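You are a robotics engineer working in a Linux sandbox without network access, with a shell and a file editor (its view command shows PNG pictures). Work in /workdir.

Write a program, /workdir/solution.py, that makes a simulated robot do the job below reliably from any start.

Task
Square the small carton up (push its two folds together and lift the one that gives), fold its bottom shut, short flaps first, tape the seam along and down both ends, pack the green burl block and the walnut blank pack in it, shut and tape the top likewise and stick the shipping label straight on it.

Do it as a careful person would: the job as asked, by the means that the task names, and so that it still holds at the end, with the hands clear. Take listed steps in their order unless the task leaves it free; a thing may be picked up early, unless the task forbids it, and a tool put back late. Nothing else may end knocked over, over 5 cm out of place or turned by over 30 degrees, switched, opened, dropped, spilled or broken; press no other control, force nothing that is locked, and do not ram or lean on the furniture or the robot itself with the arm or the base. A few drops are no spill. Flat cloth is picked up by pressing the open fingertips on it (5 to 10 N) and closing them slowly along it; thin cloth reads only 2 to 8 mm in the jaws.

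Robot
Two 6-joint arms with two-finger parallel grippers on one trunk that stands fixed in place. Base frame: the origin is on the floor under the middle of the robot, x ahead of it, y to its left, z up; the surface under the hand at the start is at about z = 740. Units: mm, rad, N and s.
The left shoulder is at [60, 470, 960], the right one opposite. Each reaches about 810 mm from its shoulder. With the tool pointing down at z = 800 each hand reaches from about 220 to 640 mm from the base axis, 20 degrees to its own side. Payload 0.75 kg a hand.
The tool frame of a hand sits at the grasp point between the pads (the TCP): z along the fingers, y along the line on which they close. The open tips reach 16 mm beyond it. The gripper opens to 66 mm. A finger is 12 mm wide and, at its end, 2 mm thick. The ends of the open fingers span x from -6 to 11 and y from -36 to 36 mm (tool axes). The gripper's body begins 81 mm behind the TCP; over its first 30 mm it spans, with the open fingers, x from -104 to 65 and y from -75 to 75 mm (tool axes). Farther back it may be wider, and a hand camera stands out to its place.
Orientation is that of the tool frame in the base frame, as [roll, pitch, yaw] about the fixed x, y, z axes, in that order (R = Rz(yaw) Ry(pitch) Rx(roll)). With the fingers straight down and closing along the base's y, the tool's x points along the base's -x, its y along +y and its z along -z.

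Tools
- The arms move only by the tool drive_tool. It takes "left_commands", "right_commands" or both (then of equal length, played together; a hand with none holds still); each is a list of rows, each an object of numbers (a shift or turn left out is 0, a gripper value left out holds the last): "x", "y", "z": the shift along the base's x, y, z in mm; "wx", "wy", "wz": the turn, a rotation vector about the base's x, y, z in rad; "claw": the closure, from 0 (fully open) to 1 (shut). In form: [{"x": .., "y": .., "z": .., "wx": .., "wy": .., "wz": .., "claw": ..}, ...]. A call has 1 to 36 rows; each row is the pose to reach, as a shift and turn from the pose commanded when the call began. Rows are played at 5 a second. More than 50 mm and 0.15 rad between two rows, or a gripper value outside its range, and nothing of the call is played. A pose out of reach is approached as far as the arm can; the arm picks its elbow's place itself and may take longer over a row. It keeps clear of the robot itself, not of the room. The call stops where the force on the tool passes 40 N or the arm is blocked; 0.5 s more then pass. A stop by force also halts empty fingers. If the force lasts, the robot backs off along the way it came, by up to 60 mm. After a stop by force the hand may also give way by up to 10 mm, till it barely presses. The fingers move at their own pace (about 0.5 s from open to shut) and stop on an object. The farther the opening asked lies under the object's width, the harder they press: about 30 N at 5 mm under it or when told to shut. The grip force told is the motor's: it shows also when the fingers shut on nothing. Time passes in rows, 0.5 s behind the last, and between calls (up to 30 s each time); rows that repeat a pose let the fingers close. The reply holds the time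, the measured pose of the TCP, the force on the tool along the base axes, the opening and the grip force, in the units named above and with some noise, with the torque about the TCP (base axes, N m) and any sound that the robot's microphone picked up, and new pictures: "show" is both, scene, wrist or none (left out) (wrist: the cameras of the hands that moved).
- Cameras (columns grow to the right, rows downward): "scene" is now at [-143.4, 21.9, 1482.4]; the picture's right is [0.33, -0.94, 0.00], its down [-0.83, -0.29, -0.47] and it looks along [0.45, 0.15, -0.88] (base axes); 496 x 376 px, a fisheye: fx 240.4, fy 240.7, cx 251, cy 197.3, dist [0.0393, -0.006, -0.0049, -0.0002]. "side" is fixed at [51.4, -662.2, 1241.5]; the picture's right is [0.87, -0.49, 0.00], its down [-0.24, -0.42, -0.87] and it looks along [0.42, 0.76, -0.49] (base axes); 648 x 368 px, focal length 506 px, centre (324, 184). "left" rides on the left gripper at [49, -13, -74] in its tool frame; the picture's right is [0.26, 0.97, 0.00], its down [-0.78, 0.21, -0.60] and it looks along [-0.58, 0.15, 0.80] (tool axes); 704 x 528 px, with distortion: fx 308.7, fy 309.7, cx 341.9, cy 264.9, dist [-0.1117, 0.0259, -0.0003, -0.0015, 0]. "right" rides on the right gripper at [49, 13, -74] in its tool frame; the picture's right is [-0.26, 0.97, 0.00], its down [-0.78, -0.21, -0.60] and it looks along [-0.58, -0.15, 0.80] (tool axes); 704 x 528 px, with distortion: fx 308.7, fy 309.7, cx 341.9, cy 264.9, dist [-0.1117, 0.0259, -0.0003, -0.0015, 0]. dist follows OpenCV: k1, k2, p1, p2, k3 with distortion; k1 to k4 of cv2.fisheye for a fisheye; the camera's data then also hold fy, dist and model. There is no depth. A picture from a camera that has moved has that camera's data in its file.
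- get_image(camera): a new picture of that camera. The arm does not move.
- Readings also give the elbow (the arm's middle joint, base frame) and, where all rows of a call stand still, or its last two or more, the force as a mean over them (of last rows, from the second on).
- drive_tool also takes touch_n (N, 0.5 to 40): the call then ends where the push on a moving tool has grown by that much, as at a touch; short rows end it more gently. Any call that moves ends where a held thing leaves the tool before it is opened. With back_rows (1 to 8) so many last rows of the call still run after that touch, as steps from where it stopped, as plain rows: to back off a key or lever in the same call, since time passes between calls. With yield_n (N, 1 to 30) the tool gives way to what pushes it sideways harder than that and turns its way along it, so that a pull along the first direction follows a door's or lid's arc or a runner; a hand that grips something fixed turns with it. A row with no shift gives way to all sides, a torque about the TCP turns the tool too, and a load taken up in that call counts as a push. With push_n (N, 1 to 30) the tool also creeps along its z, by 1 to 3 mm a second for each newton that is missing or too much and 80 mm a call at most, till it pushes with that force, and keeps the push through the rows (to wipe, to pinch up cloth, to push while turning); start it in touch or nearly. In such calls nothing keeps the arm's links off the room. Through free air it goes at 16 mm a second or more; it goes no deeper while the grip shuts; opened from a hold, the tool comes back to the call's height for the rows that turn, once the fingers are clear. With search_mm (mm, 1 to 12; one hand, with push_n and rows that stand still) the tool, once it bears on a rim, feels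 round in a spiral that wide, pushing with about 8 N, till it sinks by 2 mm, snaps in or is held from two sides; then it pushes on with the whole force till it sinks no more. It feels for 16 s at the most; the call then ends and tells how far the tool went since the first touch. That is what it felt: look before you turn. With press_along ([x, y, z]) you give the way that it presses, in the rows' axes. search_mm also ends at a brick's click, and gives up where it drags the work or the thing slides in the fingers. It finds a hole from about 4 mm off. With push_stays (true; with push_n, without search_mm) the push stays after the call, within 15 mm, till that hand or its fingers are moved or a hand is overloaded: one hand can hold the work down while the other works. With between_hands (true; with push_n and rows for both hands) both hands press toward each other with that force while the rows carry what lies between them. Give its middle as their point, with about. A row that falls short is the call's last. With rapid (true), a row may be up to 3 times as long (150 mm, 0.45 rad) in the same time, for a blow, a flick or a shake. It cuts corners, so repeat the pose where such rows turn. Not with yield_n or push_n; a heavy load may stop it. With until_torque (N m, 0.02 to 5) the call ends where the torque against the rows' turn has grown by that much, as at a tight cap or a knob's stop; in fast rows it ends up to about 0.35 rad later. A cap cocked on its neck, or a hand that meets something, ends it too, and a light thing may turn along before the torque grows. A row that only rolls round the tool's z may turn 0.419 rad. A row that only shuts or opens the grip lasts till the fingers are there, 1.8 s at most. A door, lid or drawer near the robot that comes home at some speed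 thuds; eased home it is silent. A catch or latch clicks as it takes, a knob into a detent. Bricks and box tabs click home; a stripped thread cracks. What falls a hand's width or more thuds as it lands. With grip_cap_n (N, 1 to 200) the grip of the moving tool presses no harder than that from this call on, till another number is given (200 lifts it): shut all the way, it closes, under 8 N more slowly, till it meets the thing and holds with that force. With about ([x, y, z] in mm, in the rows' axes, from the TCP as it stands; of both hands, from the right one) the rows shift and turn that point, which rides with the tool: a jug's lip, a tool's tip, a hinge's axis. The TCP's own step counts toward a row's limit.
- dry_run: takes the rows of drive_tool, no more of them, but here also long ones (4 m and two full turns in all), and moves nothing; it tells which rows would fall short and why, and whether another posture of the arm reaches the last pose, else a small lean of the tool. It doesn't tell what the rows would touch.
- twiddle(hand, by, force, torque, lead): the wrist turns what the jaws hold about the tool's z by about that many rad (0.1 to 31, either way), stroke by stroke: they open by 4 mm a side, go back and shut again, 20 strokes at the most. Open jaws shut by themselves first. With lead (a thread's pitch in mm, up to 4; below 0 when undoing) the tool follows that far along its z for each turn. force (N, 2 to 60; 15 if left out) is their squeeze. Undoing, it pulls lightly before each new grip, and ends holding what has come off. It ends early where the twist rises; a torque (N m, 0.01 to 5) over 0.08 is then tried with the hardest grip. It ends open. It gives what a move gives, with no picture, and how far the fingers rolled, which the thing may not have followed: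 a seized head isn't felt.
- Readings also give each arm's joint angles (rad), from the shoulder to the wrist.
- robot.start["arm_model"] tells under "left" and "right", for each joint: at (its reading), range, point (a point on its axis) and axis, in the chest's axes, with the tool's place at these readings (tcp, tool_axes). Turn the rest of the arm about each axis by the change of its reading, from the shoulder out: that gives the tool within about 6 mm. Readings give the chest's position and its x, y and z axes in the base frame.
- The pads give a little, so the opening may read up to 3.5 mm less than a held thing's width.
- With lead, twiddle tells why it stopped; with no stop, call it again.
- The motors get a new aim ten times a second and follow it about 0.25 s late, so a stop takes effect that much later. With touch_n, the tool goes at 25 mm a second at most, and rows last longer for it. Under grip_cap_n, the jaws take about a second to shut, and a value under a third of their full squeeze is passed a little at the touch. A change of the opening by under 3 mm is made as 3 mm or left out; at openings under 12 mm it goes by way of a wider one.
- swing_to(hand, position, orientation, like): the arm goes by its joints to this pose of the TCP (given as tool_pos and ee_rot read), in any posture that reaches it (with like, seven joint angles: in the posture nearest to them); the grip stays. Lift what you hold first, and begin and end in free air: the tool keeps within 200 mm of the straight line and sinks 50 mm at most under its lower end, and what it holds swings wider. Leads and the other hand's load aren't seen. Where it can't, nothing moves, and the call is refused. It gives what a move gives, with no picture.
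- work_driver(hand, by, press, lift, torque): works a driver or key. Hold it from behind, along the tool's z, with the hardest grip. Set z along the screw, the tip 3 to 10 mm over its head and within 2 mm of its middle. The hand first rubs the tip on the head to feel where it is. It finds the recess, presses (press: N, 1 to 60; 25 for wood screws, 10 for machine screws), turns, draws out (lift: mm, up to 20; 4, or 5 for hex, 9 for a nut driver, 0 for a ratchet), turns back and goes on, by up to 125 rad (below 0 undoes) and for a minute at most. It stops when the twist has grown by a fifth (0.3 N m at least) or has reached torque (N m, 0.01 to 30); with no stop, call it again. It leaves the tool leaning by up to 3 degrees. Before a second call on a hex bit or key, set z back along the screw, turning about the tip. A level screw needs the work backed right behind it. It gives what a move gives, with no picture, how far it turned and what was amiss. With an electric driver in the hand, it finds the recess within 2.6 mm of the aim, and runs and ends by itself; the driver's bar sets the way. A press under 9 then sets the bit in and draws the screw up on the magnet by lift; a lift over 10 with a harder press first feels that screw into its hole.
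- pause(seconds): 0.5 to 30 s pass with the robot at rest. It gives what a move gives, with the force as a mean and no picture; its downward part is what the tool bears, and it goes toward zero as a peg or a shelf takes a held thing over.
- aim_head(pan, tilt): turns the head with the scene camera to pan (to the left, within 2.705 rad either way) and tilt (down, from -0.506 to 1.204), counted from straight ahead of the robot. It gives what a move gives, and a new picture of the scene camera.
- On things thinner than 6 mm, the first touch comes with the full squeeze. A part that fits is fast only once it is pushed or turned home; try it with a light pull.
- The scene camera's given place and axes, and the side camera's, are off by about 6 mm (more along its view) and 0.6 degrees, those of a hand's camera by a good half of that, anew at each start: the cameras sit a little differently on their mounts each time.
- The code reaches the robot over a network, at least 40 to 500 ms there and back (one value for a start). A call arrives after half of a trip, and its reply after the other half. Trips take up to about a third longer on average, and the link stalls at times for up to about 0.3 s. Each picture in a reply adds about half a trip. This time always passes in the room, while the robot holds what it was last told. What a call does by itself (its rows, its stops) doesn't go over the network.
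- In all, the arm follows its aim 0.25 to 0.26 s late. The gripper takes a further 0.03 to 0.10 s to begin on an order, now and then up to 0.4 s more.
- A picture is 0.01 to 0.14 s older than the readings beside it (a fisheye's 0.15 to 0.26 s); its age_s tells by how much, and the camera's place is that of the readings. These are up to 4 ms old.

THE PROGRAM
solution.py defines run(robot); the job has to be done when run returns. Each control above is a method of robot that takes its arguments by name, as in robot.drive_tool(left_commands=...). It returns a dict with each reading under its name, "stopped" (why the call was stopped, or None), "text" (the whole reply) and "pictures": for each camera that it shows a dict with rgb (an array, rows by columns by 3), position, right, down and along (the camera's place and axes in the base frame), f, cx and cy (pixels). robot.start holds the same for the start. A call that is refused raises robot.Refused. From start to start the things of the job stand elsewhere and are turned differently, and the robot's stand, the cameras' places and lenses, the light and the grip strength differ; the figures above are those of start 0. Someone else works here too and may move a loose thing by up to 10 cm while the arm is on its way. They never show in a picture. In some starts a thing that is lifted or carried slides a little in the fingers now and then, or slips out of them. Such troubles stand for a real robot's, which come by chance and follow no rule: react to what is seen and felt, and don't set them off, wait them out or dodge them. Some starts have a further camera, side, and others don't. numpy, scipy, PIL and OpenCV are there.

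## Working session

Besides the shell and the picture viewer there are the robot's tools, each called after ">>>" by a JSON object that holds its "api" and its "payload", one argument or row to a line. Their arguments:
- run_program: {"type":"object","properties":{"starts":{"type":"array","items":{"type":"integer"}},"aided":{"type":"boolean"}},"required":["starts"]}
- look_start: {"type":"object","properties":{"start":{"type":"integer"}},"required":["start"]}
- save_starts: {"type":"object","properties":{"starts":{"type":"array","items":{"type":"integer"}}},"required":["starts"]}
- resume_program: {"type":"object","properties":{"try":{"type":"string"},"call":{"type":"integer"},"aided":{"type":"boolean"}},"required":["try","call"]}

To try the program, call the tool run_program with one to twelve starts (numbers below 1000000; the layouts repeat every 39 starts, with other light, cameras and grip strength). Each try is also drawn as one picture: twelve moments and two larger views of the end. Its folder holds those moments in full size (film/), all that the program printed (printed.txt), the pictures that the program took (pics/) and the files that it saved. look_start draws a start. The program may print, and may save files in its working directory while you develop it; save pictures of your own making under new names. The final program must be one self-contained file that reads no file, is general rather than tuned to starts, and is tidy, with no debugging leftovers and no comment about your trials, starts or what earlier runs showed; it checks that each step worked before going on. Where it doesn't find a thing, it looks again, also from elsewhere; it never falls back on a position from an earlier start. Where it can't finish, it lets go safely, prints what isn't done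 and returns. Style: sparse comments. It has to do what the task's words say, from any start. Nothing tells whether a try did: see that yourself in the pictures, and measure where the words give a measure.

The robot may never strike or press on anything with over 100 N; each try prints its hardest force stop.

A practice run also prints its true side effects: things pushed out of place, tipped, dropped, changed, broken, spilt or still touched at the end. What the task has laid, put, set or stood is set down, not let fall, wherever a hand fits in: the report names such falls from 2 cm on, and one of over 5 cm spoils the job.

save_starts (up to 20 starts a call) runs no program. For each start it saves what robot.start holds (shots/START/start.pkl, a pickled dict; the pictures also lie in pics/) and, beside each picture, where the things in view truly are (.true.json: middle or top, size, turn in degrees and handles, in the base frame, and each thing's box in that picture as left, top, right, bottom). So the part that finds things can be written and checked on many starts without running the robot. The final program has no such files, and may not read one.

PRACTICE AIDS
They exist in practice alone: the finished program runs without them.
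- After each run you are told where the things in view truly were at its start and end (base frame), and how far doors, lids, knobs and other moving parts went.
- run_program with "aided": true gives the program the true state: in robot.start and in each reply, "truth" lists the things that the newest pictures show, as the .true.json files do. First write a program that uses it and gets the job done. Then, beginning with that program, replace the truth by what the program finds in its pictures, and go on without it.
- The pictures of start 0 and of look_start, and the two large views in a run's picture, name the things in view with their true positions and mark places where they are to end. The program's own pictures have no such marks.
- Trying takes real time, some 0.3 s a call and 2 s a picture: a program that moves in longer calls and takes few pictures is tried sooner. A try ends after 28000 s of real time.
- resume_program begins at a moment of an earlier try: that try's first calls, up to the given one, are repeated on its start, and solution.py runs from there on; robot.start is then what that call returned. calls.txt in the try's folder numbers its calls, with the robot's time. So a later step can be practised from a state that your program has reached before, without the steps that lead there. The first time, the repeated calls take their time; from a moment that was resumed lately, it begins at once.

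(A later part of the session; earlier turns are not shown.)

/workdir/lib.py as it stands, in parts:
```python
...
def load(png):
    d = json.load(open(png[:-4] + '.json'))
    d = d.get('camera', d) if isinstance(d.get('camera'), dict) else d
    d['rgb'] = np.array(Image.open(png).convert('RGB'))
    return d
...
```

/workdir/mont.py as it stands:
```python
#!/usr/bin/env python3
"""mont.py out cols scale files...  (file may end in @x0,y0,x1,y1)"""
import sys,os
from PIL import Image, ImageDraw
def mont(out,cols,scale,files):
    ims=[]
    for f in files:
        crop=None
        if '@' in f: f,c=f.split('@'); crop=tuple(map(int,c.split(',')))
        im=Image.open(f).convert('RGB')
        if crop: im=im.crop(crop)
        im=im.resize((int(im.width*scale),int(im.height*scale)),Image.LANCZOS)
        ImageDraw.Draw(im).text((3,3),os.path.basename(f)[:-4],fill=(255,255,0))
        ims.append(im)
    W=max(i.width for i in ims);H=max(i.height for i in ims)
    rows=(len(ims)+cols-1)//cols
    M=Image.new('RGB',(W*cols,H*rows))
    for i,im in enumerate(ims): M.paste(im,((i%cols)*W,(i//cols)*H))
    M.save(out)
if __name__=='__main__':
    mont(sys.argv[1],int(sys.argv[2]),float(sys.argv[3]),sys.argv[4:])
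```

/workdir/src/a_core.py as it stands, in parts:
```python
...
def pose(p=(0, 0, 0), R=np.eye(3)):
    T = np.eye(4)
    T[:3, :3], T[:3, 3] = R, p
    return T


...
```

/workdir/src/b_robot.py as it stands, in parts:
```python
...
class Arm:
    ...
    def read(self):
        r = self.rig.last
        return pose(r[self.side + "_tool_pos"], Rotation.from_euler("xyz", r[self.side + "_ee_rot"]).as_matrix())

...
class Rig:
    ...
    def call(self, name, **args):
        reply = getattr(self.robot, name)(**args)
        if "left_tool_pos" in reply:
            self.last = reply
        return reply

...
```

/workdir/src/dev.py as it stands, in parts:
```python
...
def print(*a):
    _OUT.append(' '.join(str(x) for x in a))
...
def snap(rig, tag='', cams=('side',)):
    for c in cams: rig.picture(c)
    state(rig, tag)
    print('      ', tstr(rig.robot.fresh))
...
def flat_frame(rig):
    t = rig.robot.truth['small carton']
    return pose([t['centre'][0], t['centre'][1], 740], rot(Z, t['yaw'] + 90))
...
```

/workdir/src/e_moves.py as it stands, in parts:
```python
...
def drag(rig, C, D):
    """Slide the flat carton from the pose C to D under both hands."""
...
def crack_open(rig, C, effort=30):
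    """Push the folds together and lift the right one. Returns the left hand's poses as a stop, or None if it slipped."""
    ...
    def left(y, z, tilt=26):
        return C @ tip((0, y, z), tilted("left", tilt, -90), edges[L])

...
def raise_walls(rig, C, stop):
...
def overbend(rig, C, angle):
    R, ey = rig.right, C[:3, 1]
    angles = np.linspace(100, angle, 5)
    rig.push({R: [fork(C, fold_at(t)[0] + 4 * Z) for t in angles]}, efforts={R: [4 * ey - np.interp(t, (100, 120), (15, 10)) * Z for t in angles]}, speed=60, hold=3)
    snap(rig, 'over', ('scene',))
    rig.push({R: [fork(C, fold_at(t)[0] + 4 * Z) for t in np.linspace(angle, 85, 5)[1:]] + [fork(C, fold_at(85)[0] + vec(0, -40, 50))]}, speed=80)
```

```bash
cd /workdir; cat src/e_moves.py src/dev.py ex/h2.py ex/gunlib.py; cat mk.sh p.sh last.sh lg.py
```

```text
TABLE = 740.0
LONG, SHORT, DEEP, FLAP, CARD = 220.0, 150.0, 101.0, 76.0, 3.6


def tilted(side, tilt, turn=0):
    """Fingers leaning in from the arm's own side. Turn 0 closes along y, 90 has the camera outside, -90 inside."""
    s = SIGN[side]
    return rot(X, s * tilt) @ rot(Z, s * turn) @ DOWN


def tip(p, R, offset=(0, 0, 16)):
    return pose(np.asarray(p, float) - R @ np.asarray(offset, float), R)


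def drag(rig, C, D):
    """Slide the flat carton from the pose C to D under both hands."""
    L, R = rig.left, rig.right
    spots = {L: tip((0, 40, 10), tilted("left", 30, -90)), R: tip((0, -170, 12), tilted("right", 20, 90))}
    rig.travel({a: shifted(C @ T, Z * 120) for a, T in spots.items()}, {L: 40, R: 40})
    rig.drive({a: [shifted(C @ T, Z * 12)] for a, T in spots.items()})
    rig.push({a: [C @ T] for a, T in spots.items()}, efforts={L: -7 * Z, R: -7 * Z}, speed=40)
    way = [blend(C, D, s) for s in np.linspace(0, 1, 6)[1:]]
    pull = unit(D[:3, 3] - C[:3, 3] + 1e-6) * 4
    rig.push({a: [W @ T for W in way] for a, T in spots.items()}, efforts={L: pull - 7 * Z, R: pull - 7 * Z}, speed=80, spin=0.4)
    rig.push({a: [shifted(D @ T, Z * 70)] for a, T in spots.items()})


def fold_at(deg):
    """The right fold in the flat carton's frame when the walls stand at deg, and the way from it to the left fold."""
    a = math.radians(deg)
    p = vec(0, -LONG / 2 - SHORT * math.cos(a), CARD + SHORT * math.sin(a))
    return p, unit(vec(0, LONG / 2, CARD) - p)


def crack_open(rig, C, effort=30):
    """Push the folds together and lift the right one. Returns the left hand's poses as a stop, or None if it slipped."""
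    L, R = rig.left, rig.right
    ey, edges = C[:3, 1], {L: vec(3.5, 0, 16), R: vec(-3.5, 0, 16)}

    def left(y, z, tilt=26):
        return C @ tip((0, y, z), tilted("left", tilt, -90), edges[L])

    def right(y, z, tilt=17):
        return C @ tip((0, y, z), tilted("right", tilt, 90), edges[R])

    def places():
        return [apply(inv(C), apply(a.read, edges[a])) for a in (L, R)]

    rig.travel({L: left(122, 90), R: right(-277, 90)}, {L: 40, R: 40})
    rig.drive({L: [left(122, 12)], R: [right(-277, 12)]})
    for a in (L, R):
        rig.go(a, shifted(a.goal, -25 * Z), touch_n=4)
    rig.push({L: [L.goal], R: [R.goal]}, efforts={L: -12 * Z, R: -4 * Z})
    l, r = places()
    rig.push({R: [right(-240, r[2])]}, efforts={R: 4 * ey - 3 * Z}, speed=30)
    l[1], r[1] = (p[1] for p in places())
    rig.push({L: [left(*l[1:])], R: [right(*r[1:])]}, efforts={L: -effort * ey - 14 * Z, R: effort * ey - 3 * Z}, speed=25)
    state(rig, 'pressed')
    if L.force @ ey < 10 or R.force @ ey > -10:
        return None
    angles = [8, 14, 22, 32, 42, 50]
    forces = [effort, effort, 24, 20, 18, 18]
    start = fold_at(2)[0]
    arc = {t: right(*(r + fold_at(t)[0] - start)[1:], 17 - 0.3 * t) for t in angles}
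    rig.push({L: [left(*l[1:])] * 6, R: list(arc.values())},
             efforts={L: [-f * ey - 12 * Z for f in forces], R: [f * C[:3, :3] @ fold_at(t)[1] for t, f in zip(angles, forces)]}, speed=45)
    snap(rig, 'arc', ('scene',))
    rig.push({L: [left(*l[1:])] * 3, R: [arc[32], arc[22], arc[14]]}, efforts={L: [-f * ey - 10 * Z for f in (10, 6, 3)], R: [f * ey for f in (10, 6, 0)]}, speed=80)
    rig.push({L: [left(*l[1:], 42)], R: [shifted(arc[14], -35 * ey)]}, efforts={L: -10 * Z})
    return left(*l[1:], 42), l[1] - LONG / 2


def fork(C, p):
    return C @ tip(p, tilted("right", 40), (0, -6, 8))


def raise_walls(rig, C, stop):
    L, R = rig.left, rig.right
    ey = C[:3, 1]
    rig.go(R, shifted(R.goal, 40 * Z))
    rig.travel({R: fork(C, (0, -305, 70))}, {R: 30})
    rig.go(R, fork(C, fold_at(12)[0] + vec(0, -35, 4)))
    angles = [12, 12, 20, 30, 45, 60, 75, 88]
    forces = [0, 13, 14, 14, 14, 12, 10, 10]
    rig.push({L: [stop] * 8, R: [fork(C, fold_at(t)[0] + 4 * Z) for t in angles]},
             efforts={L: [-f * ey - 10 * Z for f in forces], R: [f * C[:3, :3] @ fold_at(t)[1] for t, f in zip(angles, forces)]}, speed=70)
    snap(rig, 'up', ('scene',))
    rig.push({R: [fork(C, fold_at(93)[0] + 4 * Z)]}, efforts={R: 5 * ey - 18 * Z}, speed=40)
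    snap(rig, 'down', ('scene',))
    rig.push({L: [stop, shifted(stop, 25 * ey + 6 * Z), shifted(stop, 50 * ey + 70 * Z), shifted(stop, 190 * ey + 170 * Z)]})
    snap(rig, 'left out', ('scene',))


def overbend(rig, C, angle):
    R, ey = rig.right, C[:3, 1]
    angles = np.linspace(100, angle, 5)
    rig.push({R: [fork(C, fold_at(t)[0] + 4 * Z) for t in angles]}, efforts={R: [4 * ey - np.interp(t, (100, 120), (15, 10)) * Z for t in angles]}, speed=60, hold=3)
    snap(rig, 'over', ('scene',))
    rig.push({R: [fork(C, fold_at(t)[0] + 4 * Z) for t in np.linspace(angle, 85, 5)[1:]] + [fork(C, fold_at(85)[0] + vec(0, -40, 50))]}, speed=80)

import pickle, json
np.set_printoptions(precision=1, suppress=True, linewidth=200)
LOG = []
import builtins
_OUT = []
def print(*a):
    _OUT.append(' '.join(str(x) for x in a))
SEEN = {}
def tstr(r):
    out = []
    for t in r.get('truth', []):
        n = t['name']
        if n.startswith('small carton ') and 'now' in t:
            if t['now'] not in (0, 178): out.append('%s=%.1f' % (''.join(w[0] for w in n.split()[2:]) if 'back' not in n else 'K' + ''.join(w[0] for w in n.split()[3:]), t['now']))
        elif n in ('small carton', 'red tape gun', 'shipping label') or 'tape' in n:
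            if n != 'small carton' and SEEN.get(n) == (t['centre'], t['yaw'], t['tilt']): continue
            SEEN[n] = (t['centre'], t['yaw'], t['tilt'])
            out.append('%s%s y%d t%d;' % (n.split()[-1], [int(a) for a in t['centre']], t['yaw'], t['tilt']))
    return ' '.join(sorted(out))
class Spy:
    def __init__(self, robot):
        self.r, self.start, self.Refused, self.n = robot, robot.start, robot.Refused, 0
        self.truth = {t['name']: t for t in robot.start.get('truth', [])}
        self.fresh = robot.start
        self.last = robot.start
    def __getattr__(self, name):
        f = getattr(self.r, name)
        def g(**a):
            r = f(**a)
            self.n += 1
            self.fresh = r
            if 'left_tool_pos' in r: self.last = r
            for t in r.get('truth', []): self.truth[t['name']] = t
            LOG.append(dict(n=self.n, name=name, args=a, reply={k: v for k, v in r.items() if k != 'pictures'},
                            pics={c: {k: v for k, v in p.items() if k != 'rgb'} for c, p in r.get('pictures', {}).items()}))
            if r.get('stopped'): print('  [%d] STOPPED %s' % (self.n, r['stopped'][:95]))
            for k in r:
                if 'sound' in k or 'heard' in k or 'short' in k: print('  [%d] %s: %s' % (self.n, k, r[k]))
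            return r
        return g
def state(rig, tag=''):
    s = '[%d t=%.0f] %s' % (rig.robot.n, rig.last['time_s'], tag)
    for a in (rig.left, rig.right):
        s += ' | %s p%s e%s F%s g%.0f' % (a.side[0].upper(), a.read[:3, 3].round().astype(int), (a.read[:3, 3] - a.goal[:3, 3]).round().astype(int), a.force.round().astype(int), a.opening)
    print(s)
def snap(rig, tag='', cams=('side',)):
    for c in cams: rig.picture(c)
    state(rig, tag)
    print('      ', tstr(rig.robot.fresh))
def run(robot):
    rig = Rig(Spy(robot))
    try:
        experiment(rig)
    except Exception:
        import traceback
        print(traceback.format_exc()[-700:])
    finally:
        open('out.txt', 'w').write('\n'.join(_OUT) + '\n')
        pickle.dump(LOG, open('log.pkl', 'wb'))

CAM0 = {'right': pose([49, 13, -74], np.column_stack([[-0.26, 0.97, 0], [-0.78, -0.21, -0.60], [-0.58, -0.15, 0.80]])),
       'left': pose([49, -13, -74], np.column_stack([[0.26, 0.97, 0], [-0.78, 0.21, -0.60], [-0.58, 0.15, 0.80]]))}
for _T in CAM0.values():
    _u, _, _vt = np.linalg.svd(_T[:3, :3]); _T[:3, :3] = _u @ _vt
def dev_view(side, target, d, dist, up=None, off=22):
    """tool pose so that the camera looks at target from direction d (target above the fingers in the picture)"""
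    d = unit(d)
    best = None
    for roll in ([0] if up is not None else range(0, 360, 15)):
        C = pose(np.array(target) + d * dist, aim(-d, np.cross(up if up is not None else Z + 0.01 * X, d)) @ rot(Z, roll) @ rot(X, -off))
        T = C @ inv(CAM0[side])
        for q in inverse(side, T)[:1]:
            low = min(apply(T, [[x, y, z] for x in (-104, 65) for y in (-75, 75) for z in (-81, -111)] + [[0, 36, 16], [0, -36, 16]])[:, 2])
            sc = min(margin(q), 0.3) - 0.1 * abs(q[3]) - 0.03 * abs(q[5]) + min(low - 800, 0) / 100
            if best is None or sc > best[0]: best = (sc, T, q, low)
    return best
def flat_frame(rig):
    t = rig.robot.truth['small carton']
    return pose([t['centre'][0], t['centre'][1], 740], rot(Z, t['yaw'] + 90))
def theta(rig):
    rig.picture('scene')
    for t in rig.robot.fresh.get('truth', []):
        if t['name'] == 'small carton left wall': return t['now']
        if t['name'] == 'small carton back wall': return 180 - t['now']
    return -1
def sync(rig, arm, d=(0, 0, 0)):
    rig.swing(arm, shifted(arm.read, d), like=arm.q)
def gun_frame(rig):
    t = rig.robot.truth['red tape gun']
    return pose([t['centre'][0], t['centre'][1], 740], rot(Z, t['yaw']))
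def gun(rig, cams=('right', 'scene', 'side')):
    for cam in cams:
        rig.picture(cam)
        for t in rig.robot.fresh.get('truth', []):
            if t['name'] == 'red tape gun':
                return 'gun(%s) c%s yaw%d tilt%d h%s z%s' % (cam, np.array(t['centre']).astype(int), t['yaw'], t['tilt'], np.array(t['handles'][0]).astype(int), np.array(t['foot_top_z']).astype(int))
    return 'gun unseen'
def experiment(rig):
    L, R = rig.left, rig.right
    rig.call('aim_head', pan=-0.2, tilt=0.95)
    drag(rig, flat_frame(rig), pose([345, -80, 740]))
    snap(rig, 'dragged', ('scene',))
    C = flat_frame(rig)
    out = crack_open(rig, C)
    snap(rig, 'cracked', ('scene',))
    if out is None: return
    stop, dy = out
    print('dy', dy)
    C = C @ pose((0, dy, 0))
    raise_walls(rig, C, stop)
    overbend(rig, C, 130)
    snap(rig, 'rest', ('scene', 'side'))
    rig.call('pause', seconds=15); snap(rig, 'later', ('scene',))
ROLLER = vec(141.5, -50.5, 29)
GRIP = pose(vec(-42, -17, 33), DOWN)
def gunpose(p, lean, travel=-X):
    v = -unit(travel); u = -Z; w = np.cross(u, v)
    R = rot(w, -lean) @ np.column_stack([u, v, w])
    return pose(p - R @ ROLLER, R) @ GRIP
def pick_gun(rig, over=(480, -520)):
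    R = rig.right
    rig.swing(R, pose([*over, 930], DOWN))
    print(gun(rig))
    T = gun_frame(rig) @ GRIP
    rig.go(R, shifted(T, 100 * Z), shifted(T, 50 * Z), T, opening=50)
    rig.go(R, opening=0, hold=4)
    R.weight = 4.5
    rig.go(R, shifted(T, 40 * Z), speed=60)
    rig.go(R, shifted(T, 240 * Z))
def watch(rig, target, d, dist, off=20):
    b = dev_view('left', target, d, dist, off=off)
    rig.swing(rig.left, b[1], like=b[2])
#!/bin/bash
# mk.sh experiment.py : builds solution.py from src/[a-c]_*.py + dev.py + experiment
cd /workdir; cat src/?_*.py src/dev.py "$@" > solution.py; python3 -m py_compile solution.py
#!/bin/bash
grep -v '^\s*$' $(/workdir/last.sh)out.txt | grep -v "force on the tool changed" | cut -c1-${1:-220}
#!/bin/bash
ls -d /workdir/runs/*/ | tail -1
import pickle,sys,subprocess,numpy as np
d=subprocess.getoutput('./last.sh') if len(sys.argv)<4 else sys.argv[3]
for e in pickle.load(open(d+'/log.pkl','rb')):
    r=e['reply']
    if int(sys.argv[1])<=e['n']<=int(sys.argv[2]) and e['name']!='get_image':
        f=lambda k:str(np.round(r[k]).astype(int).tolist()).replace(',','')
        print(e['n'],e['name'][:5],'L',f('left_tool_pos'),f('left_contact_force'),'R',f('right_tool_pos'),f('right_contact_force'),(r.get('stopped') or '')[:30])
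```

```bash
cd /workdir; ./p.sh; cat ex/f4.py; ls $(./last.sh) $(./last.sh)/pics $(./last.sh)/film; python3 -c "
import json
d=json.load(open('shots/32/pics/000_scene.true.json')) if __import__('os').path.exists('shots/32/pics/000_scene.true.json') else None
import glob
print(glob.glob('shots/32/*'), glob.glob('shots/32/pics/*'))
print(json.dumps(d)[:3000])
"
```

```text
[7 t=13] dragged | L p[340 -32 829] e[-5  0 -5] F[ 0  1 -1] g40 | R p[ 345 -256  846] e[ 0 -1  9] F[ 0  0 -1] g40
       carton[359, -73, 742] y-88 t0; gun[506, -392, 769] y30 t0; label[584, 305, 815] y-118 t0; lw=2.0
[14 t=27] pressed | L p[356  64 753] e[2 3 0] F[ 2 26 11] g40 | R p[ 371 -324  761] e[3 4 0] F[  2 -26  -1] g40
[16 t=31] arc | L p[355  64 753] e[1 2 0] F[ 3 11  4] g40 | R p[ 368 -258  882] e[ 2 12 10] F[ 0 -9  7] g40
       Kw=120.1 carton[361, -61, 743] y-88 t1; fbf=0.1 lw=59.9
  [18] STOPPED stopped in row 3 (left hand): the force on the tool passed its limit at 50 N (the readings are 
[19 t=35] cracked | L p[354  66 765] e[0 0 0] F[-1  2  0] g40 | R p[ 371 -350  796] e[0 0 0] F[0 0 0] g40
       Kw=161.1 carton[362, -61, 742] y-88 t0; fbf=0.1 lw=18.9
dy 14.515553423108827
  [23] STOPPED stopped in row 5 (left hand): the force on the tool passed its limit at 47 N (the readings are 
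[24 t=43] up | L p[363  60 774] e[0 0 0] F[0 1 4] g40 | R p[ 374 -321  792] e[0 0 0] F[0 1 0] g30
       Kw=161.2 carton[362, -41, 742] y-89 t0; fbf=0.1 lw=18.8
[26 t=49] down | L p[363  60 774] e[0 0 0] F[-1  0  4] g40 | R p[ 354 -165  888] e[ -8  -4 -19] F[-1 -1 -1] g30
       Kw=160.9 carton[362, -36, 742] y-89 t0; fbf=0.1 lw=19.1
[28 t=53] left out | L p[353 252 929] e[ 5 -3  9] F[2 0 0] g40 | R p[ 354 -165  889] e[ -8  -3 -19] F[-1 -1 -2] g30
       Kw=160.9 carton[362, -36, 742] y-89 t0; fbf=0.1 lw=19.1
[30 t=56] over | L p[352 252 929] e[ 5 -3  9] F[ 2 -1 -1] g40 | R p[354 -75 861] e[ -5  -2 -11] F[-2 -1  0] g30
       Kw=160.9 carton[362, -36, 742] y-89 t0; fbf=0.1 lw=19.1
[33 t=60] rest | L p[352 252 929] e[ 5 -3  9] F[ 2  0 -1] g40 | R p[ 366 -222  954] e[2 0 1] F[-1  0 -2] g30
       Kw=160.9 carton[362, -36, 742] y-89 t0; fbf=0.1 lw=19.1
[35 t=77] later | L p[352 252 929] e[ 5 -3  9] F[ 2 -1 -1] g40 | R p[ 367 -223  955] e[ 3 -1  2] F[ 0  0 -2] g30
       Kw=160.9 carton[362, -36, 742] y-89 t0; fbf=0.1 lw=19.1
def experiment(rig):
    L, R = rig.left, rig.right
    rig.call('aim_head', pan=-0.2, tilt=0.95)
    tl, tr, gl, gr = 25, 25, 4, 17
    C = flat_frame(rig); ey = C[:3, 1]
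    ol, orr = vec(0, -gl / 2 - 2, 16), vec(0, gr / 2 + 2, 16)
    def lp(y, z, t=25): Rm = rot(X, -t) @ DOWN; return C @ pose(vec(0, y, z) - Rm @ ol, Rm)
    def rp(y, z, t=25, o=orr): Rm = rot(X, t) @ DOWN; return C @ pose(vec(0, y, z) - Rm @ o, Rm)
    rig.drive({L: [lp(120, 80, 42)], R: [rp(-275, 80)]}, {L: 1 - gl / 66, R: 1 - gr / 66})
    rig.drive({L: [lp(120, 14, 42)], R: [rp(-275, 20)]}, speed=80)
    rig.go(L, shifted(L.cmd, [0, 0, -25]), touch_n=3)
    rig.go(R, shifted(R.cmd, [0, 0, -25]), touch_n=3)
    L0, R0 = L.cmd, R.cmd
    snap(rig, 'down', ('side', 'scene'))
    rig.push({L: [shifted(L0, -ey * 14), shifted(L0, -ey * 36 + Z * 6)], R: [shifted(R0, ey * 17), shifted(R0, ey * 47 + Z * 9)]}, speed=40)
    snap(rig, 'press', ('scene',))
    for k in range(6):
        rig.push({R: [shifted(R.cmd, Z * 10 + ey * (1 + k * 0.5))]}, speed=20)
        th = theta(rig); print(k, th, end='') if 0 else None
        if th > 12: break
    snap(rig, 'lift%d' % k, ('scene',))
    rig.push({L: [shifted(L0, -ey * 18 + Z * 2)], R: [shifted(R.read, -ey * 5)]}, speed=50)
    rig.push({R: [shifted(R.cmd, -ey * 30)]}, speed=50); snap(rig, 'rel', ('scene',))
    C = flat_frame(rig); ey = C[:3, 1]
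    def fork(y, z): return rp(y, z, 40, vec(0, -6, 8))
    def arc(a, pre, up=10):
        a = math.radians(a)
        y, z = -110 - 150 * math.cos(a), 3.6 + 150 * math.sin(a)
        d = unit(vec(110 - y, 3.6 - z))
        return fork(y + pre * d[0], z + pre * d[1] + up)
    rig.go(R, fork(-290, 50), claw=1 - 30 / 66)
    rig.push({R: [arc(11, 0, 6), arc(11, 25, 6), arc(20, 25), arc(30, 22), arc(45, 18)]}, speed=60); snap(rig, 'a45', ('scene',))
    for a in (60, 75, 90, 98):
        rig.push({R: [arc(a, 15)]}, speed=60); snap(rig, 'a%d' % a, ('scene', 'side') if a == 98 else ('scene',))
    def wall(a, r):
        a = math.radians(a)
        return fork(-110 - r * math.cos(a) + 10, 3.6 + r * math.sin(a))
    rig.push({R: [wall(95, 138)]}, speed=40); snap(rig, 'press', ('scene',))
    rig.push({L: [shifted(L.cmd, ey * 30 + Z * 3)]}, speed=60); snap(rig, 'Lback', ('scene',))
    rig.push({L: [shifted(L.cmd, ey * 20 + Z * 60), shifted(L.cmd, ey * 170 + Z * 150)]}, speed=120); snap(rig, 'Lout', ('scene',))
    for a in (110, 125, 140):
        rig.push({R: [wall(a - 8, 138), wall(a, 138)]}, speed=60); snap(rig, 'a%d' % a, ('scene', 'side') if a in (140,) else ('scene',))
    for a in (125, 110, 95):
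        rig.push({R: [wall(a, 165)]}, speed=60); snap(rig, 'back%d' % a, ('scene',))
    rig.push({R: [shifted(R.cmd, -ey * 60 + Z * 60)]}, speed=60); snap(rig, 'off', ('scene',))
    rig.call('pause', seconds=20); snap(rig, 'later', ('scene', 'side'))
/workdir/runs/035_start32/:
calls.txt
film
film.png
log.pkl
out.txt
pics
printed.txt
solution.py

/workdir/runs/035_start32//film:
00_0s.png
01_7s.png
02_13s.png
03_19s.png
04_31s.png
05_35s.png
06_40s.png
07_49s.png
08_53s.png
09_60s.png
10_77s.png
11_77s.png

/workdir/runs/035_start32//pics:
000_left.json
000_left.png
000_right.json
000_right.png
000_scene.json
000_scene.png
000_side.json
000_side.png
001_scene.json
001_scene.png
009_scene.json
009_scene.png
021_scene.json
021_scene.png
024_scene.json
024_scene.png
030_scene.json
030_scene.png
033_scene.json
033_scene.png
035_scene.json
035_scene.png
037_scene.json
037_scene.png
039_scene.json
039_scene.png
040_side.json
040_side.png
043_scene.json
043_scene.png
['shots/32/start.pkl', 'shots/32/pics'] ['shots/32/pics/000_scene.png', 'shots/32/pics/000_left.json', 'shots/32/pics/000_left.png', 'shots/32/pics/000_side.true.json', 'shots/32/pics/000_scene.json', 'shots/32/pics/000_scene.true.json', 'shots/32/pics/000_right.true.json', 'shots/32/pics/000_right.png', 'shots/32/pics/000_left.true.json', 'shots/32/pics/000_side.json', 'shots/32/pics/000_right.json', 'shots/32/pics/000_side.png']
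{"time_s": 0.0, "things": [{"name": "small carton", "centre": [417.0, -20.0, 742.0], "size": [220.0, 101.0, 4.0], "yaw": -84.0, "tilt": 0, "foot_top_z": [740.0, 743.0]}, {"name": "green burl block", "centre": [390.0, 190.0, 757.0], "size": [120.0, 45.0, 34.0], "yaw": -5.0, "tilt": 0, "foot_top_z": [740.0, 774.0], "box": [195, 277, 217, 310]}, {"name": "small carton inside", "top": [373.0, -24.0, 818.0], "size": [208.0, 138.0], "yaw": -84.0}, {"name": "walnut blank pack", "centre": [404.0, 340.0, 751.0], "size": [130.0, 44.0, 22.0], "yaw": 96.0, "tilt": 0, "foot_top_z": [740.0, 762.0], "box": [152, 279, 188, 296]}, {"name": "shipping label", "centre": [584.0, 305.0, 815.0], "size": [76.0, 114.0, 0.0], "yaw": -118.0, "tilt": 0, "foot_top_z": [814.0, 816.0], "box": [171, 234, 202, 257]}, {"name": "small carton front bottom flap", "centre": [329.0, -29.0, 742.0], "handles": [[295.0, 3.0, 742.0]], "moves": "turns", "axis": [-0.11, 0.99, 0.0], "pivot": [367.0, -25.0, 742.0], "now": 0.0, "shut_open": [90.0, 0.0], "box": [234, 302, 298, 324]}, {"name": "small carton left bottom flap", "centre": [329.0, 6.0, 748.0], "handles": [[302.0, -21.0, 749.0]], "moves": "turns", "axis": [0.11, -0.99, 0.03], "pivot": [367.0, 10.0, 748.0], "now": 0.0, "shut_open": [90.0, 0.0], "box": [234, 301, 277, 323]}, {"name": "small carton back bottom flap", "centre": [345.0, -178.0, 751.0], "handles": [[319.0, -217.0, 751.0]], "moves": "turns", "axis": [0.11, -0.99, 0.0], "pivot": [383.0, -174.0, 751.0], "now": 0.0, "shut_open": [90.0, 0.0], "box": [275, 294, 340, 320]}, {"name": "small carton left wall", "centre": [413.0, 15.0, 748.0], "moves": "turns", "axis": [-0.99, -0.11, 0.0], "pivot": [421.0, -59.0, 749.0], "now": 2.0, "shut_open": [90.0, 0.0], "box": [233, 280, 275, 304]}, {"name": "maple pen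 blank", "centre": [397.0, 465.0, 785.0], "size": [20.0, 20.0, 80.0], "yaw": -90.0, "tilt": 0, "foot_top_z": [745.0, 825.0], "box": [131, 271, 143, 287]}, {"name": "small carton back wall", "centre": [433.0, -169.0, 751.0], "moves": "turns", "axis": [-0.99, -0.11, 0.0], "pivot": [445.0, -278.0, 749.0], "now": 178.0, "shut_open": [90.0, 0.0], "box": [271, 274, 335, 302]}, {"name": "maple pen blank", "centre": [397.0, 510.0, 785.0], "size": [20.0, 20.0, 80.0], "yaw": -90.0, "tilt": 0, "foot_top_z": [745.0, 825.0], "box": [121, 270, 134, 285]}, {"name": "label feeder", "centre": [607.0, 292.0, 777.0], "size": [120.0, 118.0, 75.0], "yaw": -118.0, "tilt": 0, "foot_top_z": [740.0, 815.0], "box": [172, 229, 212, 266]}, {"name": "blue sealing ring", "centre": [331.0, 481.0, 767.0], "size": [20.0, 20.0, 3.0], "yaw": -90.0, "tilt": 0, "foot_top_z": [766.0, 769.0]}, {"name": "small carton left top flap", "centre": [498.0, 24.0, 748.0], "handles": [[527.0, 28.0, 748.0]], "moves": "turns", "axis": [-0.11, 0.99, -0.03], "pivot": [460.0, 20.0, 748.0], "now": 0.0, "shut_open": [90.0, 0.0], "box": [234, 265, 272, 284]}, {"name": "small carton front top flap", "centre": [505.0, -10.0, 742.0], "handl
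```

```bash
cd /workdir; cat tab.py; python3 tab.py | cut -c1-200
```

```text
import json,glob,pickle,collections
names=collections.Counter()
for s in range(39):
    T={}
    for f in glob.glob(f'shots/{s}/pics/*.true.json'):
        for t in json.load(open(f))['things']:
            T[t['name']]=t
    for n in T: names[n]+=1
    def g(n):
        t=T.get(n)
        if not t: return '   -   '
        return '%4d %4d %3d y%4d'%(*t['centre'],t.get('yaw',0))
    d=pickle.load(open(f'shots/{s}/start.pkl','rb'))
    print(s,'|',' | '.join(g(n) for n in ['small carton','green burl block','walnut blank pack','shipping label','label feeder','maple pen blank']), 'side' in d['pictures'])
    for n in T:
        if 'tape' in n: print('      ',T[n])
print(names)
0 |  427   -8 742 y -70 |  359  233 757 y 102 |  454  294 751 y -75 |  547  231 815 y -90 |  573  231 777 y -90 |  397  415 785 y -90 True
1 |  395 -135 742 y -90 |  335   65 757 y  -4 |  363  146 751 y -14 |  505  140 815 y -90 |  531  140 777 y -90 |  347  405 785 y -90 True
2 |  420  -85 742 y -86 |  455  148 757 y  54 |  489  310 751 y-104 |  596  250 815 y -70 |  621  259 777 y -70 |  397  505 785 y -90 True
3 |  395 -135 742 y -90 |  372   79 757 y   9 |  317  241 751 y  10 |  505  140 815 y -90 |  531  140 777 y -90 |  347  315 785 y -90 True
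4 |  470 -192 742 y -94 |  338   53 757 y -88 |  360  191 751 y 165 |  555  140 815 y -90 |  581  140 777 y -90 |  397  360 785 y -90 True
5 |  495  -35 742 y -90 |  532  128 757 y -17 |  500  262 751 y  75 |  605  240 815 y -90 |  631  240 777 y -90 |  447  460 785 y -90 True
6 |    -    |  353   78 757 y-158 |  385  184 751 y  22 |  589  170 815 y -93 |    -    |  397  360 785 y -90 True
7 |  406 -130 742 y-115 |  342  103 757 y -26 |  395  255 751 y -49 |  547  206 815 y-115 |  570  195 777 y-115 |  347  410 785 y -90 True
8 |  445  -85 742 y -90 |  348  107 757 y 173 |  347  234 751 y  -1 |  555  190 815 y -90 |  581  190 777 y -90 |  397  455 785 y -90 True
9 |  465 -133 742 y-106 |  395  119 757 y -73 |  518  152 751 y -67 |  635  156 815 y -78 |    -    |  447  365 785 y -90 True
10 |  498 -180 742 y -91 |  393   25 757 y-106 |  283  101 751 y -95 |  546   31 815 y -62 |  569   43 777 y -62 |  347  355 785 y -90 True
11 |  423 -108 742 y -76 |  345  211 757 y-105 |  475  257 751 y-102 |  608   72 815 y-100 |    -    |  397  405 785 y -90 True
12 |  465  -68 742 y-110 |  364  123 757 y-167 |  335  215 751 y   4 |  505  190 815 y -90 |  531  190 777 y -90 |  347  365 785 y -90 True
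13 |  438  -68 742 y -87 |  398  131 757 y -40 |  419  268 751 y  25 |  562  233 815 y-112 |    -    |  397  410 785 y -90 True
14 |  455  -50 742 y -66 |  326  163 757 y -74 |  487  288 751 y-105 |  575  227 815 y -88 |  601  228 777 y -88 |  397  460 785 y -90 True
15 |  433  -90 742 y -91 |  418   87 757 y 180 |  356  288 751 y -13 |  511  251 815 y-114 |  535  240 777 y-114 |  397  415 785 y -90 True
16 |  518  -27 742 y -91 |  443  134 757 y -12 |  434  267 751 y-114 |  586  269 815 y -80 |  612  273 777 y -80 |  397  505 785 y -90 True
17 |  397 -158 742 y -63 |  365   34 757 y -16 |  421  212 751 y 162 |  556   78 815 y -92 |    -    |  397  315 785 y -90 True
18 |  420  -44 742 y -97 |  379  191 757 y  52 |  374  304 751 y 178 |  561  253 815 y-127 |  582  238 777 y-127 |  397  460 785 y -90 True
19 |  418 -161 742 y -90 |  367   51 757 y 137 |  401  192 751 y  69 |  561  112 815 y-110 |    -    |  397  315 785 y -90 True
20 |  322   -3 742 y -88 |  311  202 757 y 121 |  335  360 751 y  14 |  522  292 815 y -86 |  548  294 777 y -86 |  347  510 785 y -90 True
21 |  489  -68 742 y -92 |  350  142 757 y  14 |  345  288 751 y 140 |  514  223 815 y -88 |  540  224 777 y -88 |  397  505 785 y -90 True
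22 |  474 -217 742 y-130 |  403   56 757 y -77 |  362  178 751 y-159 |  494   61 815 y -92 |  520   60 777 y -92 |  347  310 785 y -90 True
23 |  369  -76 742 y -73 |  478  152 757 y  83 |  354  194 751 y  53 |  575  149 815 y-106 |    -    |    -    True
24 |  406  -51 742 y -52 |  365  160 757 y 169 |  410  302 751 y -39 |  554  204 815 y-118 |    -    |  397  415 785 y -90 True
25 |  374 -125 742 y -85 |  377   74 757 y-163 |  457  201 751 y -88 |  584  183 815 y-105 |    -    |  397  360 785 y -90 True
26 |  369 -158 742 y -76 |  462   43 757 y-179 |  380  227 751 y 158 |  519  173 815 y-100 |    -    |  347  315 785 y -90 True
27 |  442  -94 742 y-116 |  369  130 757 y-177 |  388  264 751 y -40 |  527  123 815 y -61 |  550  136 777 y -61 |  347  410 785 y -90 True
28 |  445 -135 742 y -90 |  410  249 757 y-176 |  385  165 751 y   4 |  555  140 815 y -90 |    -    |  397  405 785 y -90 True
29 |  403  -51 742 y -85 |  364  122 757 y-173 |  393  247 751 y -29 |  555  140 815 y -96 |    -    |  397  365 785 y -90 True
30 |  407 -281 742 y -82 |  350  -10 757 y -41 |  517  139 751 y-178 |  548  -20 815 y -88 |    -    |    -    True
31 |  397  -76 742 y -73 |  362  134 757 y   1 |  362  275 751 y  30 |  496  269 815 y -80 |  522  274 777 y -80 |  397  460 785 y -90 True
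32 |  417  -20 742 y -84 |  390  190 757 y  -5 |  404  340 751 y  96 |  584  305 815 y-118 |  607  292 777 y-118 |  397  510 785 y -90 True
33 |  447 -105 742 y -76 |  422  104 757 y-149 |  370  255 751 y-141 |  552  172 815 y-102 |    -    |  347  410 785 y -90 True
34 |  415 -138 742 y -77 |  321   84 757 y-152 |  351  203 751 y -30 |  606  128 815 y -85 |  632  130 777 y -85 |  347  410 785 y -90 True
35 |    -    |  396  -19 757 y  98 |  357  135 751 y   6 |  513    1 815 y-117 |    -    |  397  260 785 y -90 True
36 |  482  -85 742 y -98 |  354   90 757 y  72 |  302  256 751 y  79 |  547  172 815 y-103 |  572  166 777 y-103 |  347  455 785 y -90 True
37 |  464 -100 742 y-104 |  370  108 757 y  86 |  427  240 751 y -10 |  564  179 815 y -69 |  588  188 777 y -69 |  397  405 785 y -90 True
38 |  438  -95 742 y -91 |  416   75 757 y 170 |  405  297 751 y   5 |  505  190 815 y -90 |  531  190 777 y -90 |  347  455 785 y -90 True
Counter({'green burl block': 39, 'small carton inside': 39, 'walnut blank pack': 39, 'shipping label': 39, 'small carton front bottom flap': 39, 'small carton left bottom flap': 39, 'small carton left
```

View /workdir/runs/035_start32/film/04_31s.png

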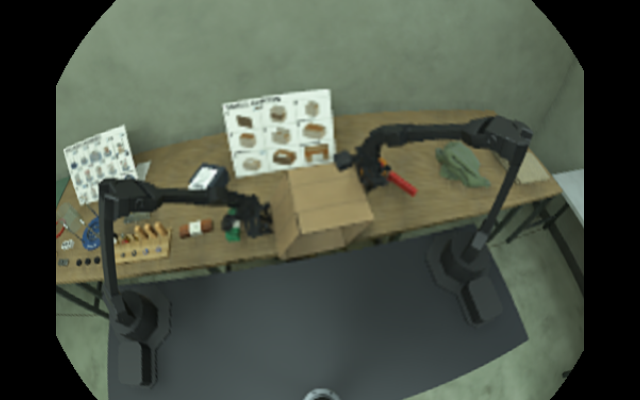

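```bash
cd /workdir; cat > tab2.py <<'E'
import json,glob,numpy as np
for s in range(39):
    T={}
    for f in glob.glob(f'shots/{s}/pics/*.true.json'):
        for t in json.load(open(f))['things']: T[t['name']]=t
    def corners(t):
        a=np.radians(t['yaw']); u=np.array([np.cos(a),np.sin(a)]); v=np.array([-u[1],u[0]])
        return np.array([np.array(t['centre'][:2])+i*u*t['size'][0]/2+j*v*t['size'][1]/2 for i in(-1,1) for j in(-1,1)])
    b=min(corners(T[n])[:,1].min() for n in('green burl block','walnut blank pack'))
    g=T.get('red tape gun')
    print(s,'blocks ymin %d'%b, ('gun %s yaw %d ymax %d span %d'%(g['centre'][:2],g['yaw'],corners(g)[:,1].max(),b-corners(g)[:,1].max())) if g else '', [ (n[:7],T[n]['centre'][:2],T[n]['size'][:2]) for n in T if 'leaflet' in n or 'cloth' in n][:2])
print(sorted(T))
E
python3 tab2.py
```

```text
0 blocks ymin 169  []
1 blocks ymin 38  []
2 blocks ymin 86  []
3 blocks ymin 47  []
4 blocks ymin -7  []
5 blocks ymin 88  []
6 blocks ymin 34  []
7 blocks ymin 56  []
8 blocks ymin 77  []
9 blocks ymin 55  []
10 blocks ymin -38  []
11 blocks ymin 147  []
12 blocks ymin 87  []
13 blocks ymin 75  []
14 blocks ymin 99  []
15 blocks ymin 64  []
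16 blocks ymin 99  []
17 blocks ymin -4  []
18 blocks ymin 129  []
19 blocks ymin -6  []
20 blocks ymin 138  []
21 blocks ymin 105  []
22 blocks ymin -7  []
23 blocks ymin 89  []
24 blocks ymin 126  []
25 blocks ymin 34  []
26 blocks ymin 19  [('carton ', [701.0, -161.0], [420.0, 193.0])]
27 blocks ymin 104  []
28 blocks ymin 138  []
29 blocks ymin 92  []
30 blocks ymin -66  []
31 blocks ymin 110  []
32 blocks ymin 162  []
33 blocks ymin 53  []
34 blocks ymin 35  []
35 blocks ymin -81  []
36 blocks ymin 25  []
37 blocks ymin 46  []
38 blocks ymin 42  []
['blue sealing ring', 'green burl block', 'label feeder', 'maple pen blank', 'shipping label', 'small carton', 'small carton back bottom flap', 'small carton back wall', 'small carton front bottom flap', 'small carton inside', 'small carton left bottom flap', 'small carton left top flap', 'small carton left wall', 'walnut blank pack']
```

```bash
cd /workdir; python3 - <<'E'
s=open('src/e_moves.py').read()
s=s.replace("left(*l[1:], 42)","left(*l[1:], 37)")
open('src/e_moves.py','w').write(s)
E
cat > ex/h3.py <<'E'
def experiment(rig):
    L, R = rig.left, rig.right
    rig.call('aim_head', pan=-0.2, tilt=0.95)
    drag(rig, flat_frame(rig), pose([345, -135, 740]))
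    snap(rig, 'dragged', ('scene',))
    C = flat_frame(rig)
    out = crack_open(rig, C)
    snap(rig, 'cracked', ('scene',))
    if out is None: return
    stop, dy = out
    print('dy', dy)
    C = flat_frame(rig)
    raise_walls(rig, C, stop)
    C = flat_frame(rig)
    overbend(rig, C, 130)
    snap(rig, 'rest', ('scene', 'side'))
    rig.call('pause', seconds=15); snap(rig, 'later', ('scene',))
E
./mk.sh ex/h3.py
```

```text
(no output)
```

>>> {"api": "run_program", "payload": {
  "starts": [32],
  "aided": true
}}

```text
start 32: the program ran to its end; ended at 78 s after 35 calls; force stops 0; side effects: none; picture: runs/036_start32/film.png
truly, at the start (base frame, mm): small carton middle [417.0, -20.0, 742.0], turned -84.0 degrees; green burl block middle [390.0, 190.0, 757.0], turned -5.0 degrees; small carton inside top [373.0, -24.0, 818.0], turned -84.0 degrees; walnut blank pack middle [404.0, 340.0, 751.0], turned 96.0 degrees; shipping label middle [584.0, 305.0, 815.0], turned -118.0 degrees; small carton front bottom flap middle [329.0, -29.0, 742.0], turned to 0.0 degrees (shut 90.0, open 0.0); small carton left bottom flap middle [329.0, 6.0, 748.0], turned to 0.0 degrees (shut 90.0, open 0.0); small carton back bottom flap middle [345.0, -178.0, 751.0], turned to 0.0 degrees (shut 90.0, open 0.0); small carton left wall middle [413.0, 15.0, 748.0], turned to 2.0 degrees (shut 90.0, open 0.0); maple pen blank middle [397.0, 465.0, 785.0], turned -90.0 degrees; small carton back wall middle [433.0, -169.0, 751.0], turned to 178.0 degrees (shut 90.0, open 0.0); maple pen blank middle [397.0, 510.0, 785.0], turned -90.0 degrees; label feeder middle [607.0, 292.0, 777.0], turned -118.0 degrees; blue sealing ring middle [331.0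, 481.0, 767.0], turned -90.0 degrees; small carton left top flap middle [498.0, 24.0, 748.0], turned to 0.0 degrees (shut 90.0, open 0.0); small carton front top flap middle [505.0, -10.0, 742.0], turned to 0.0 degrees (shut 90.0, open 0.0)
truly, at the end (base frame, mm): small carton middle [325.0, 39.0, 742.0], turned -87.0 degrees; green burl block middle [390.0, 191.0, 757.0], turned -5.0 degrees; small carton inside top [280.0, 37.0, 819.0], turned -87.0 degrees; walnut blank pack middle [404.0, 340.0, 751.0], turned 96.0 degrees; shipping label middle [584.0, 305.0, 815.0], turned -118.0 degrees; small carton left wall middle [323.0, 77.0, 765.0], turned to 14.7 degrees (shut 90.0, open 0.0); small carton right wall middle [334.0, -144.0, 761.0], turned to 14.7 degrees (shut 90.0, open 0.0); small carton back wall middle [332.0, -106.0, 784.0], turned to 165.3 degrees (shut 90.0, open 0.0); small carton right top flap middle [419.0, -139.0, 761.0], turned to 0.0 degrees (shut 90.0, open 0.0); small carton back top flap middle [421.0, -101.0, 784.0], turned to 0.0 degrees (shut 90.0, open 0.0); small carton left top flap middle [407.0, 81.0, 764.0], turned to 0.5 degrees (shut 90.0, open 0.0); small carton left bottom flap middle [238.0, 73.0, 765.0], turned to -0.0 degrees (shut 90.0, open 0.0); small carton right bottom flap middle [249.0, -148.0, 761.0], turned to -0.2 degrees (shut 90.0, open 0.0); small carton back bottom flap middle [243.0, -110.0, 784.0], turned to 0.1 degrees (shut 90.0, open 0.0); small carton front top flap middle [413.0, 44.0, 742.0], turned to 0.2 degrees (shut 90.0, open 0.0); small carton front bottom flap middle [236.0, 35.0, 742.0], turned to -0.0 degrees (shut 90.0, open 0.0)
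truly, parts that move: small carton front bottom flap turns from 90 (shut) to 0 (open) degrees: 0 at the start, 0 to 0 on the way, -0 at the end; small carton left bottom flap turns from 90 (shut) to 0 (open) degrees: 0 at the start, 0 to 0 on the way, -0 at the end; small carton back bottom flap turns from 90 (shut) to 0 (open) degrees: 0 at the start, 0 to 0.1 on the way, 0.1 at the end; small carton left wall turns from 90 (shut) to 0 (open) degrees: 2 at the start, 2 to 58.2 on the way, 14.7 at the end; small carton back wall turns from 90 (shut) to 0 (open) degrees: 178 at the start, 121.8 to 178 on the way, 165.3 at the end; small carton left top flap turns from 90 (shut) to 0 (open) degrees: 0 at the start, 0 to 0.5 on the way, 0.5 at the end; small carton front top flap turns from 90 (shut) to 0 (open) degrees: 0 at the start, 0 to 0.2 on the way, 0.2 at the end; small carton back top flap turns from 90 (shut) to 0 (open) degrees: 0 at the start, -0.1 to 0 on the way, 0 at the end
```

```bash
cd /workdir; ./p.sh
```

```text
[7 t=13] dragged | L p[339 -86 826] e[-6  1 -8] F[ 0  1 -1] g40 | R p[ 346 -312  847] e[ 0 -2 10] F[ 0  0 -1] g40
       Ktf=-0.1 carton[360, -112, 742] y-83 t0; gun[510, -434, 769] y38 t0; label[584, 305, 815] y-118 t0; lw=2.0
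[14 t=27] pressed | L p[342  22 754] e[-1  1  0] F[ 0 22 10] g40 | R p[ 391 -364  760] e[0 2 0] F[  6 -23  -1] g40
[16 t=31] arc | L p[342  23 754] e[-1  1  0] F[-1  9  6] g40 | R p[ 386 -299  881] e[2 9 9] F[  0 -10   9] g40
       Ktf=-0.1 Kw=121.8 carton[358, -101, 743] y-83 t1; lw=58.2
[19 t=35] cracked | L p[340  26 752] e[-3  2  1] F[ 0 -1 10] g40 | R p[ 396 -394  796] e[1 1 4] F[0 0 1] g40
       Ktf=-0.1 Kw=160.8 carton[358, -100, 742] y-83 t0; ftf=0.2 lw=19.2
dy 14.350392915515869
[24 t=47] up | L p[335  23 754] e[-8 -1  3] F[0 1 0] g40 | R p[ 368 -209  908] e[-4  6  1] F[-2 -1 -1] g30
       Ktf=-0.1 Kw=140.9 carton[352, -82, 810] y-83 t39; ftf=0.2 lw=39.1 rbf=-0.1
[26 t=49] down | L p[335  22 754] e[-8 -2  3] F[-1  0  0] g40 | R p[ 362 -202  893] e[ -9   0 -15] F[-2 -2  0] g30
       Ktf=-0.1 Kw=142.4 carton[352, -80, 812] y-83 t40; ftf=0.2 lw=37.6 rbf=-0.1
[28 t=53] left out | L p[320 210 930] e[-1 -2  9] F[ 1 -1 -1] g40 | R p[ 362 -202  893] e[ -9   0 -15] F[-2 -2  1] g30
       Ktf=-0.1 Kw=143.6 carton[351, -78, 813] y-83 t40; ftf=0.2 lw=36.4 rbf=-0.1
[30 t=57] over | L p[319 210 930] e[-1 -2  9] F[ 2 -1 -1] g40 | R p[347 -93 863] e[ -6  -1 -10] F[-2 -2  1] g30
       Ktf=-0.1 Kw=146.5 carton[327, 56, 802] y-83 t33; ftf=0.2 ltf=0.4 lw=33.5 rbf=-0.1
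[33 t=61] rest | L p[319 210 930] e[-1 -2  9] F[ 2 -2 -1] g40 | R p[ 373 -239  953] e[2 1 0] F[ 0 -1 -2] g30
       Kbf=0.1 Kw=165.3 carton[325, 39, 742] y-87 t0; ftf=0.2 ltf=0.5 lw=14.7
[35 t=77] later | L p[319 210 930] e[-1 -2  9] F[ 1  0 -1] g40 | R p[ 372 -239  954] e[1 1 0] F[ 0  0 -2] g30
       Kbf=0.1 Kw=165.3 carton[325, 39, 742] y-87 t0; ftf=0.2 ltf=0.5 lw=14.7
```

```bash
cd /workdir; python3 lg.py 17 26; grep -c "" $(./last.sh)out.txt; grep STOP $(./last.sh)out.txt; ls $(./last.sh)film; d=$(./last.sh); python3 mont.py v/a.png 3 2.0 $d/film/0[5-7]*.png@170,100,470,330
```

```text
17 drive L [342 22 754] [2 -3 4] R [394 -358 798] [0 0 1] 
18 drive L [340 26 752] [0 -1 10] R [396 -394 796] [0 0 1] 
20 drive L [340 26 753] [2 -4 8] R [396 -394 835] [0 -1 -2] 
21 drive L [340 26 753] [1 -4 9] R [398 -402 825] [-2 1 0] 
22 drive L [340 26 753] [2 -5 8] R [399 -391 793] [0 0 0] 
23 drive L [335 23 754] [0 1 0] R [368 -209 908] [-2 -1 -1] 
25 drive L [335 22 754] [-1 0 0] R [362 -202 893] [-2 -2 0] 
22
  [10] STOPPED stopped in row 1 (left hand): the force on the tool changed by as much as was asked; the comman
  [11] STOPPED stopped in row 1 (right hand): the force on the tool changed by as much as was asked; the comma
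00_0s.png
01_7s.png
02_13s.png
03_19s.png
04_31s.png
05_35s.png
06_40s.png
07_47s.png
08_53s.png
09_61s.png
10_77s.png
11_78s.pngTraceback (most recent call last):
  File "/workdir/mont.py", line 21, in <module>
    mont(sys.argv[1],int(sys.argv[2]),float(sys.argv[3]),sys.argv[4:])
    ~~~~^^^^^^^^^^^^^^^^^^^^^^^^^^^^^^^^^^^^^^^^^^^^^^^^^^^^^^^^^^^^^^
  File "/workdir/mont.py", line 10, in mont
    im=Image.open(f).convert('RGB')
       ~~~~~~~~~~^^^
    fp = builtins.open(filename, "rb")
FileNotFoundError: [Errno 2] No such file or directory: '/workdir/runs/036_start32//film/0[5-7]*.png'
```

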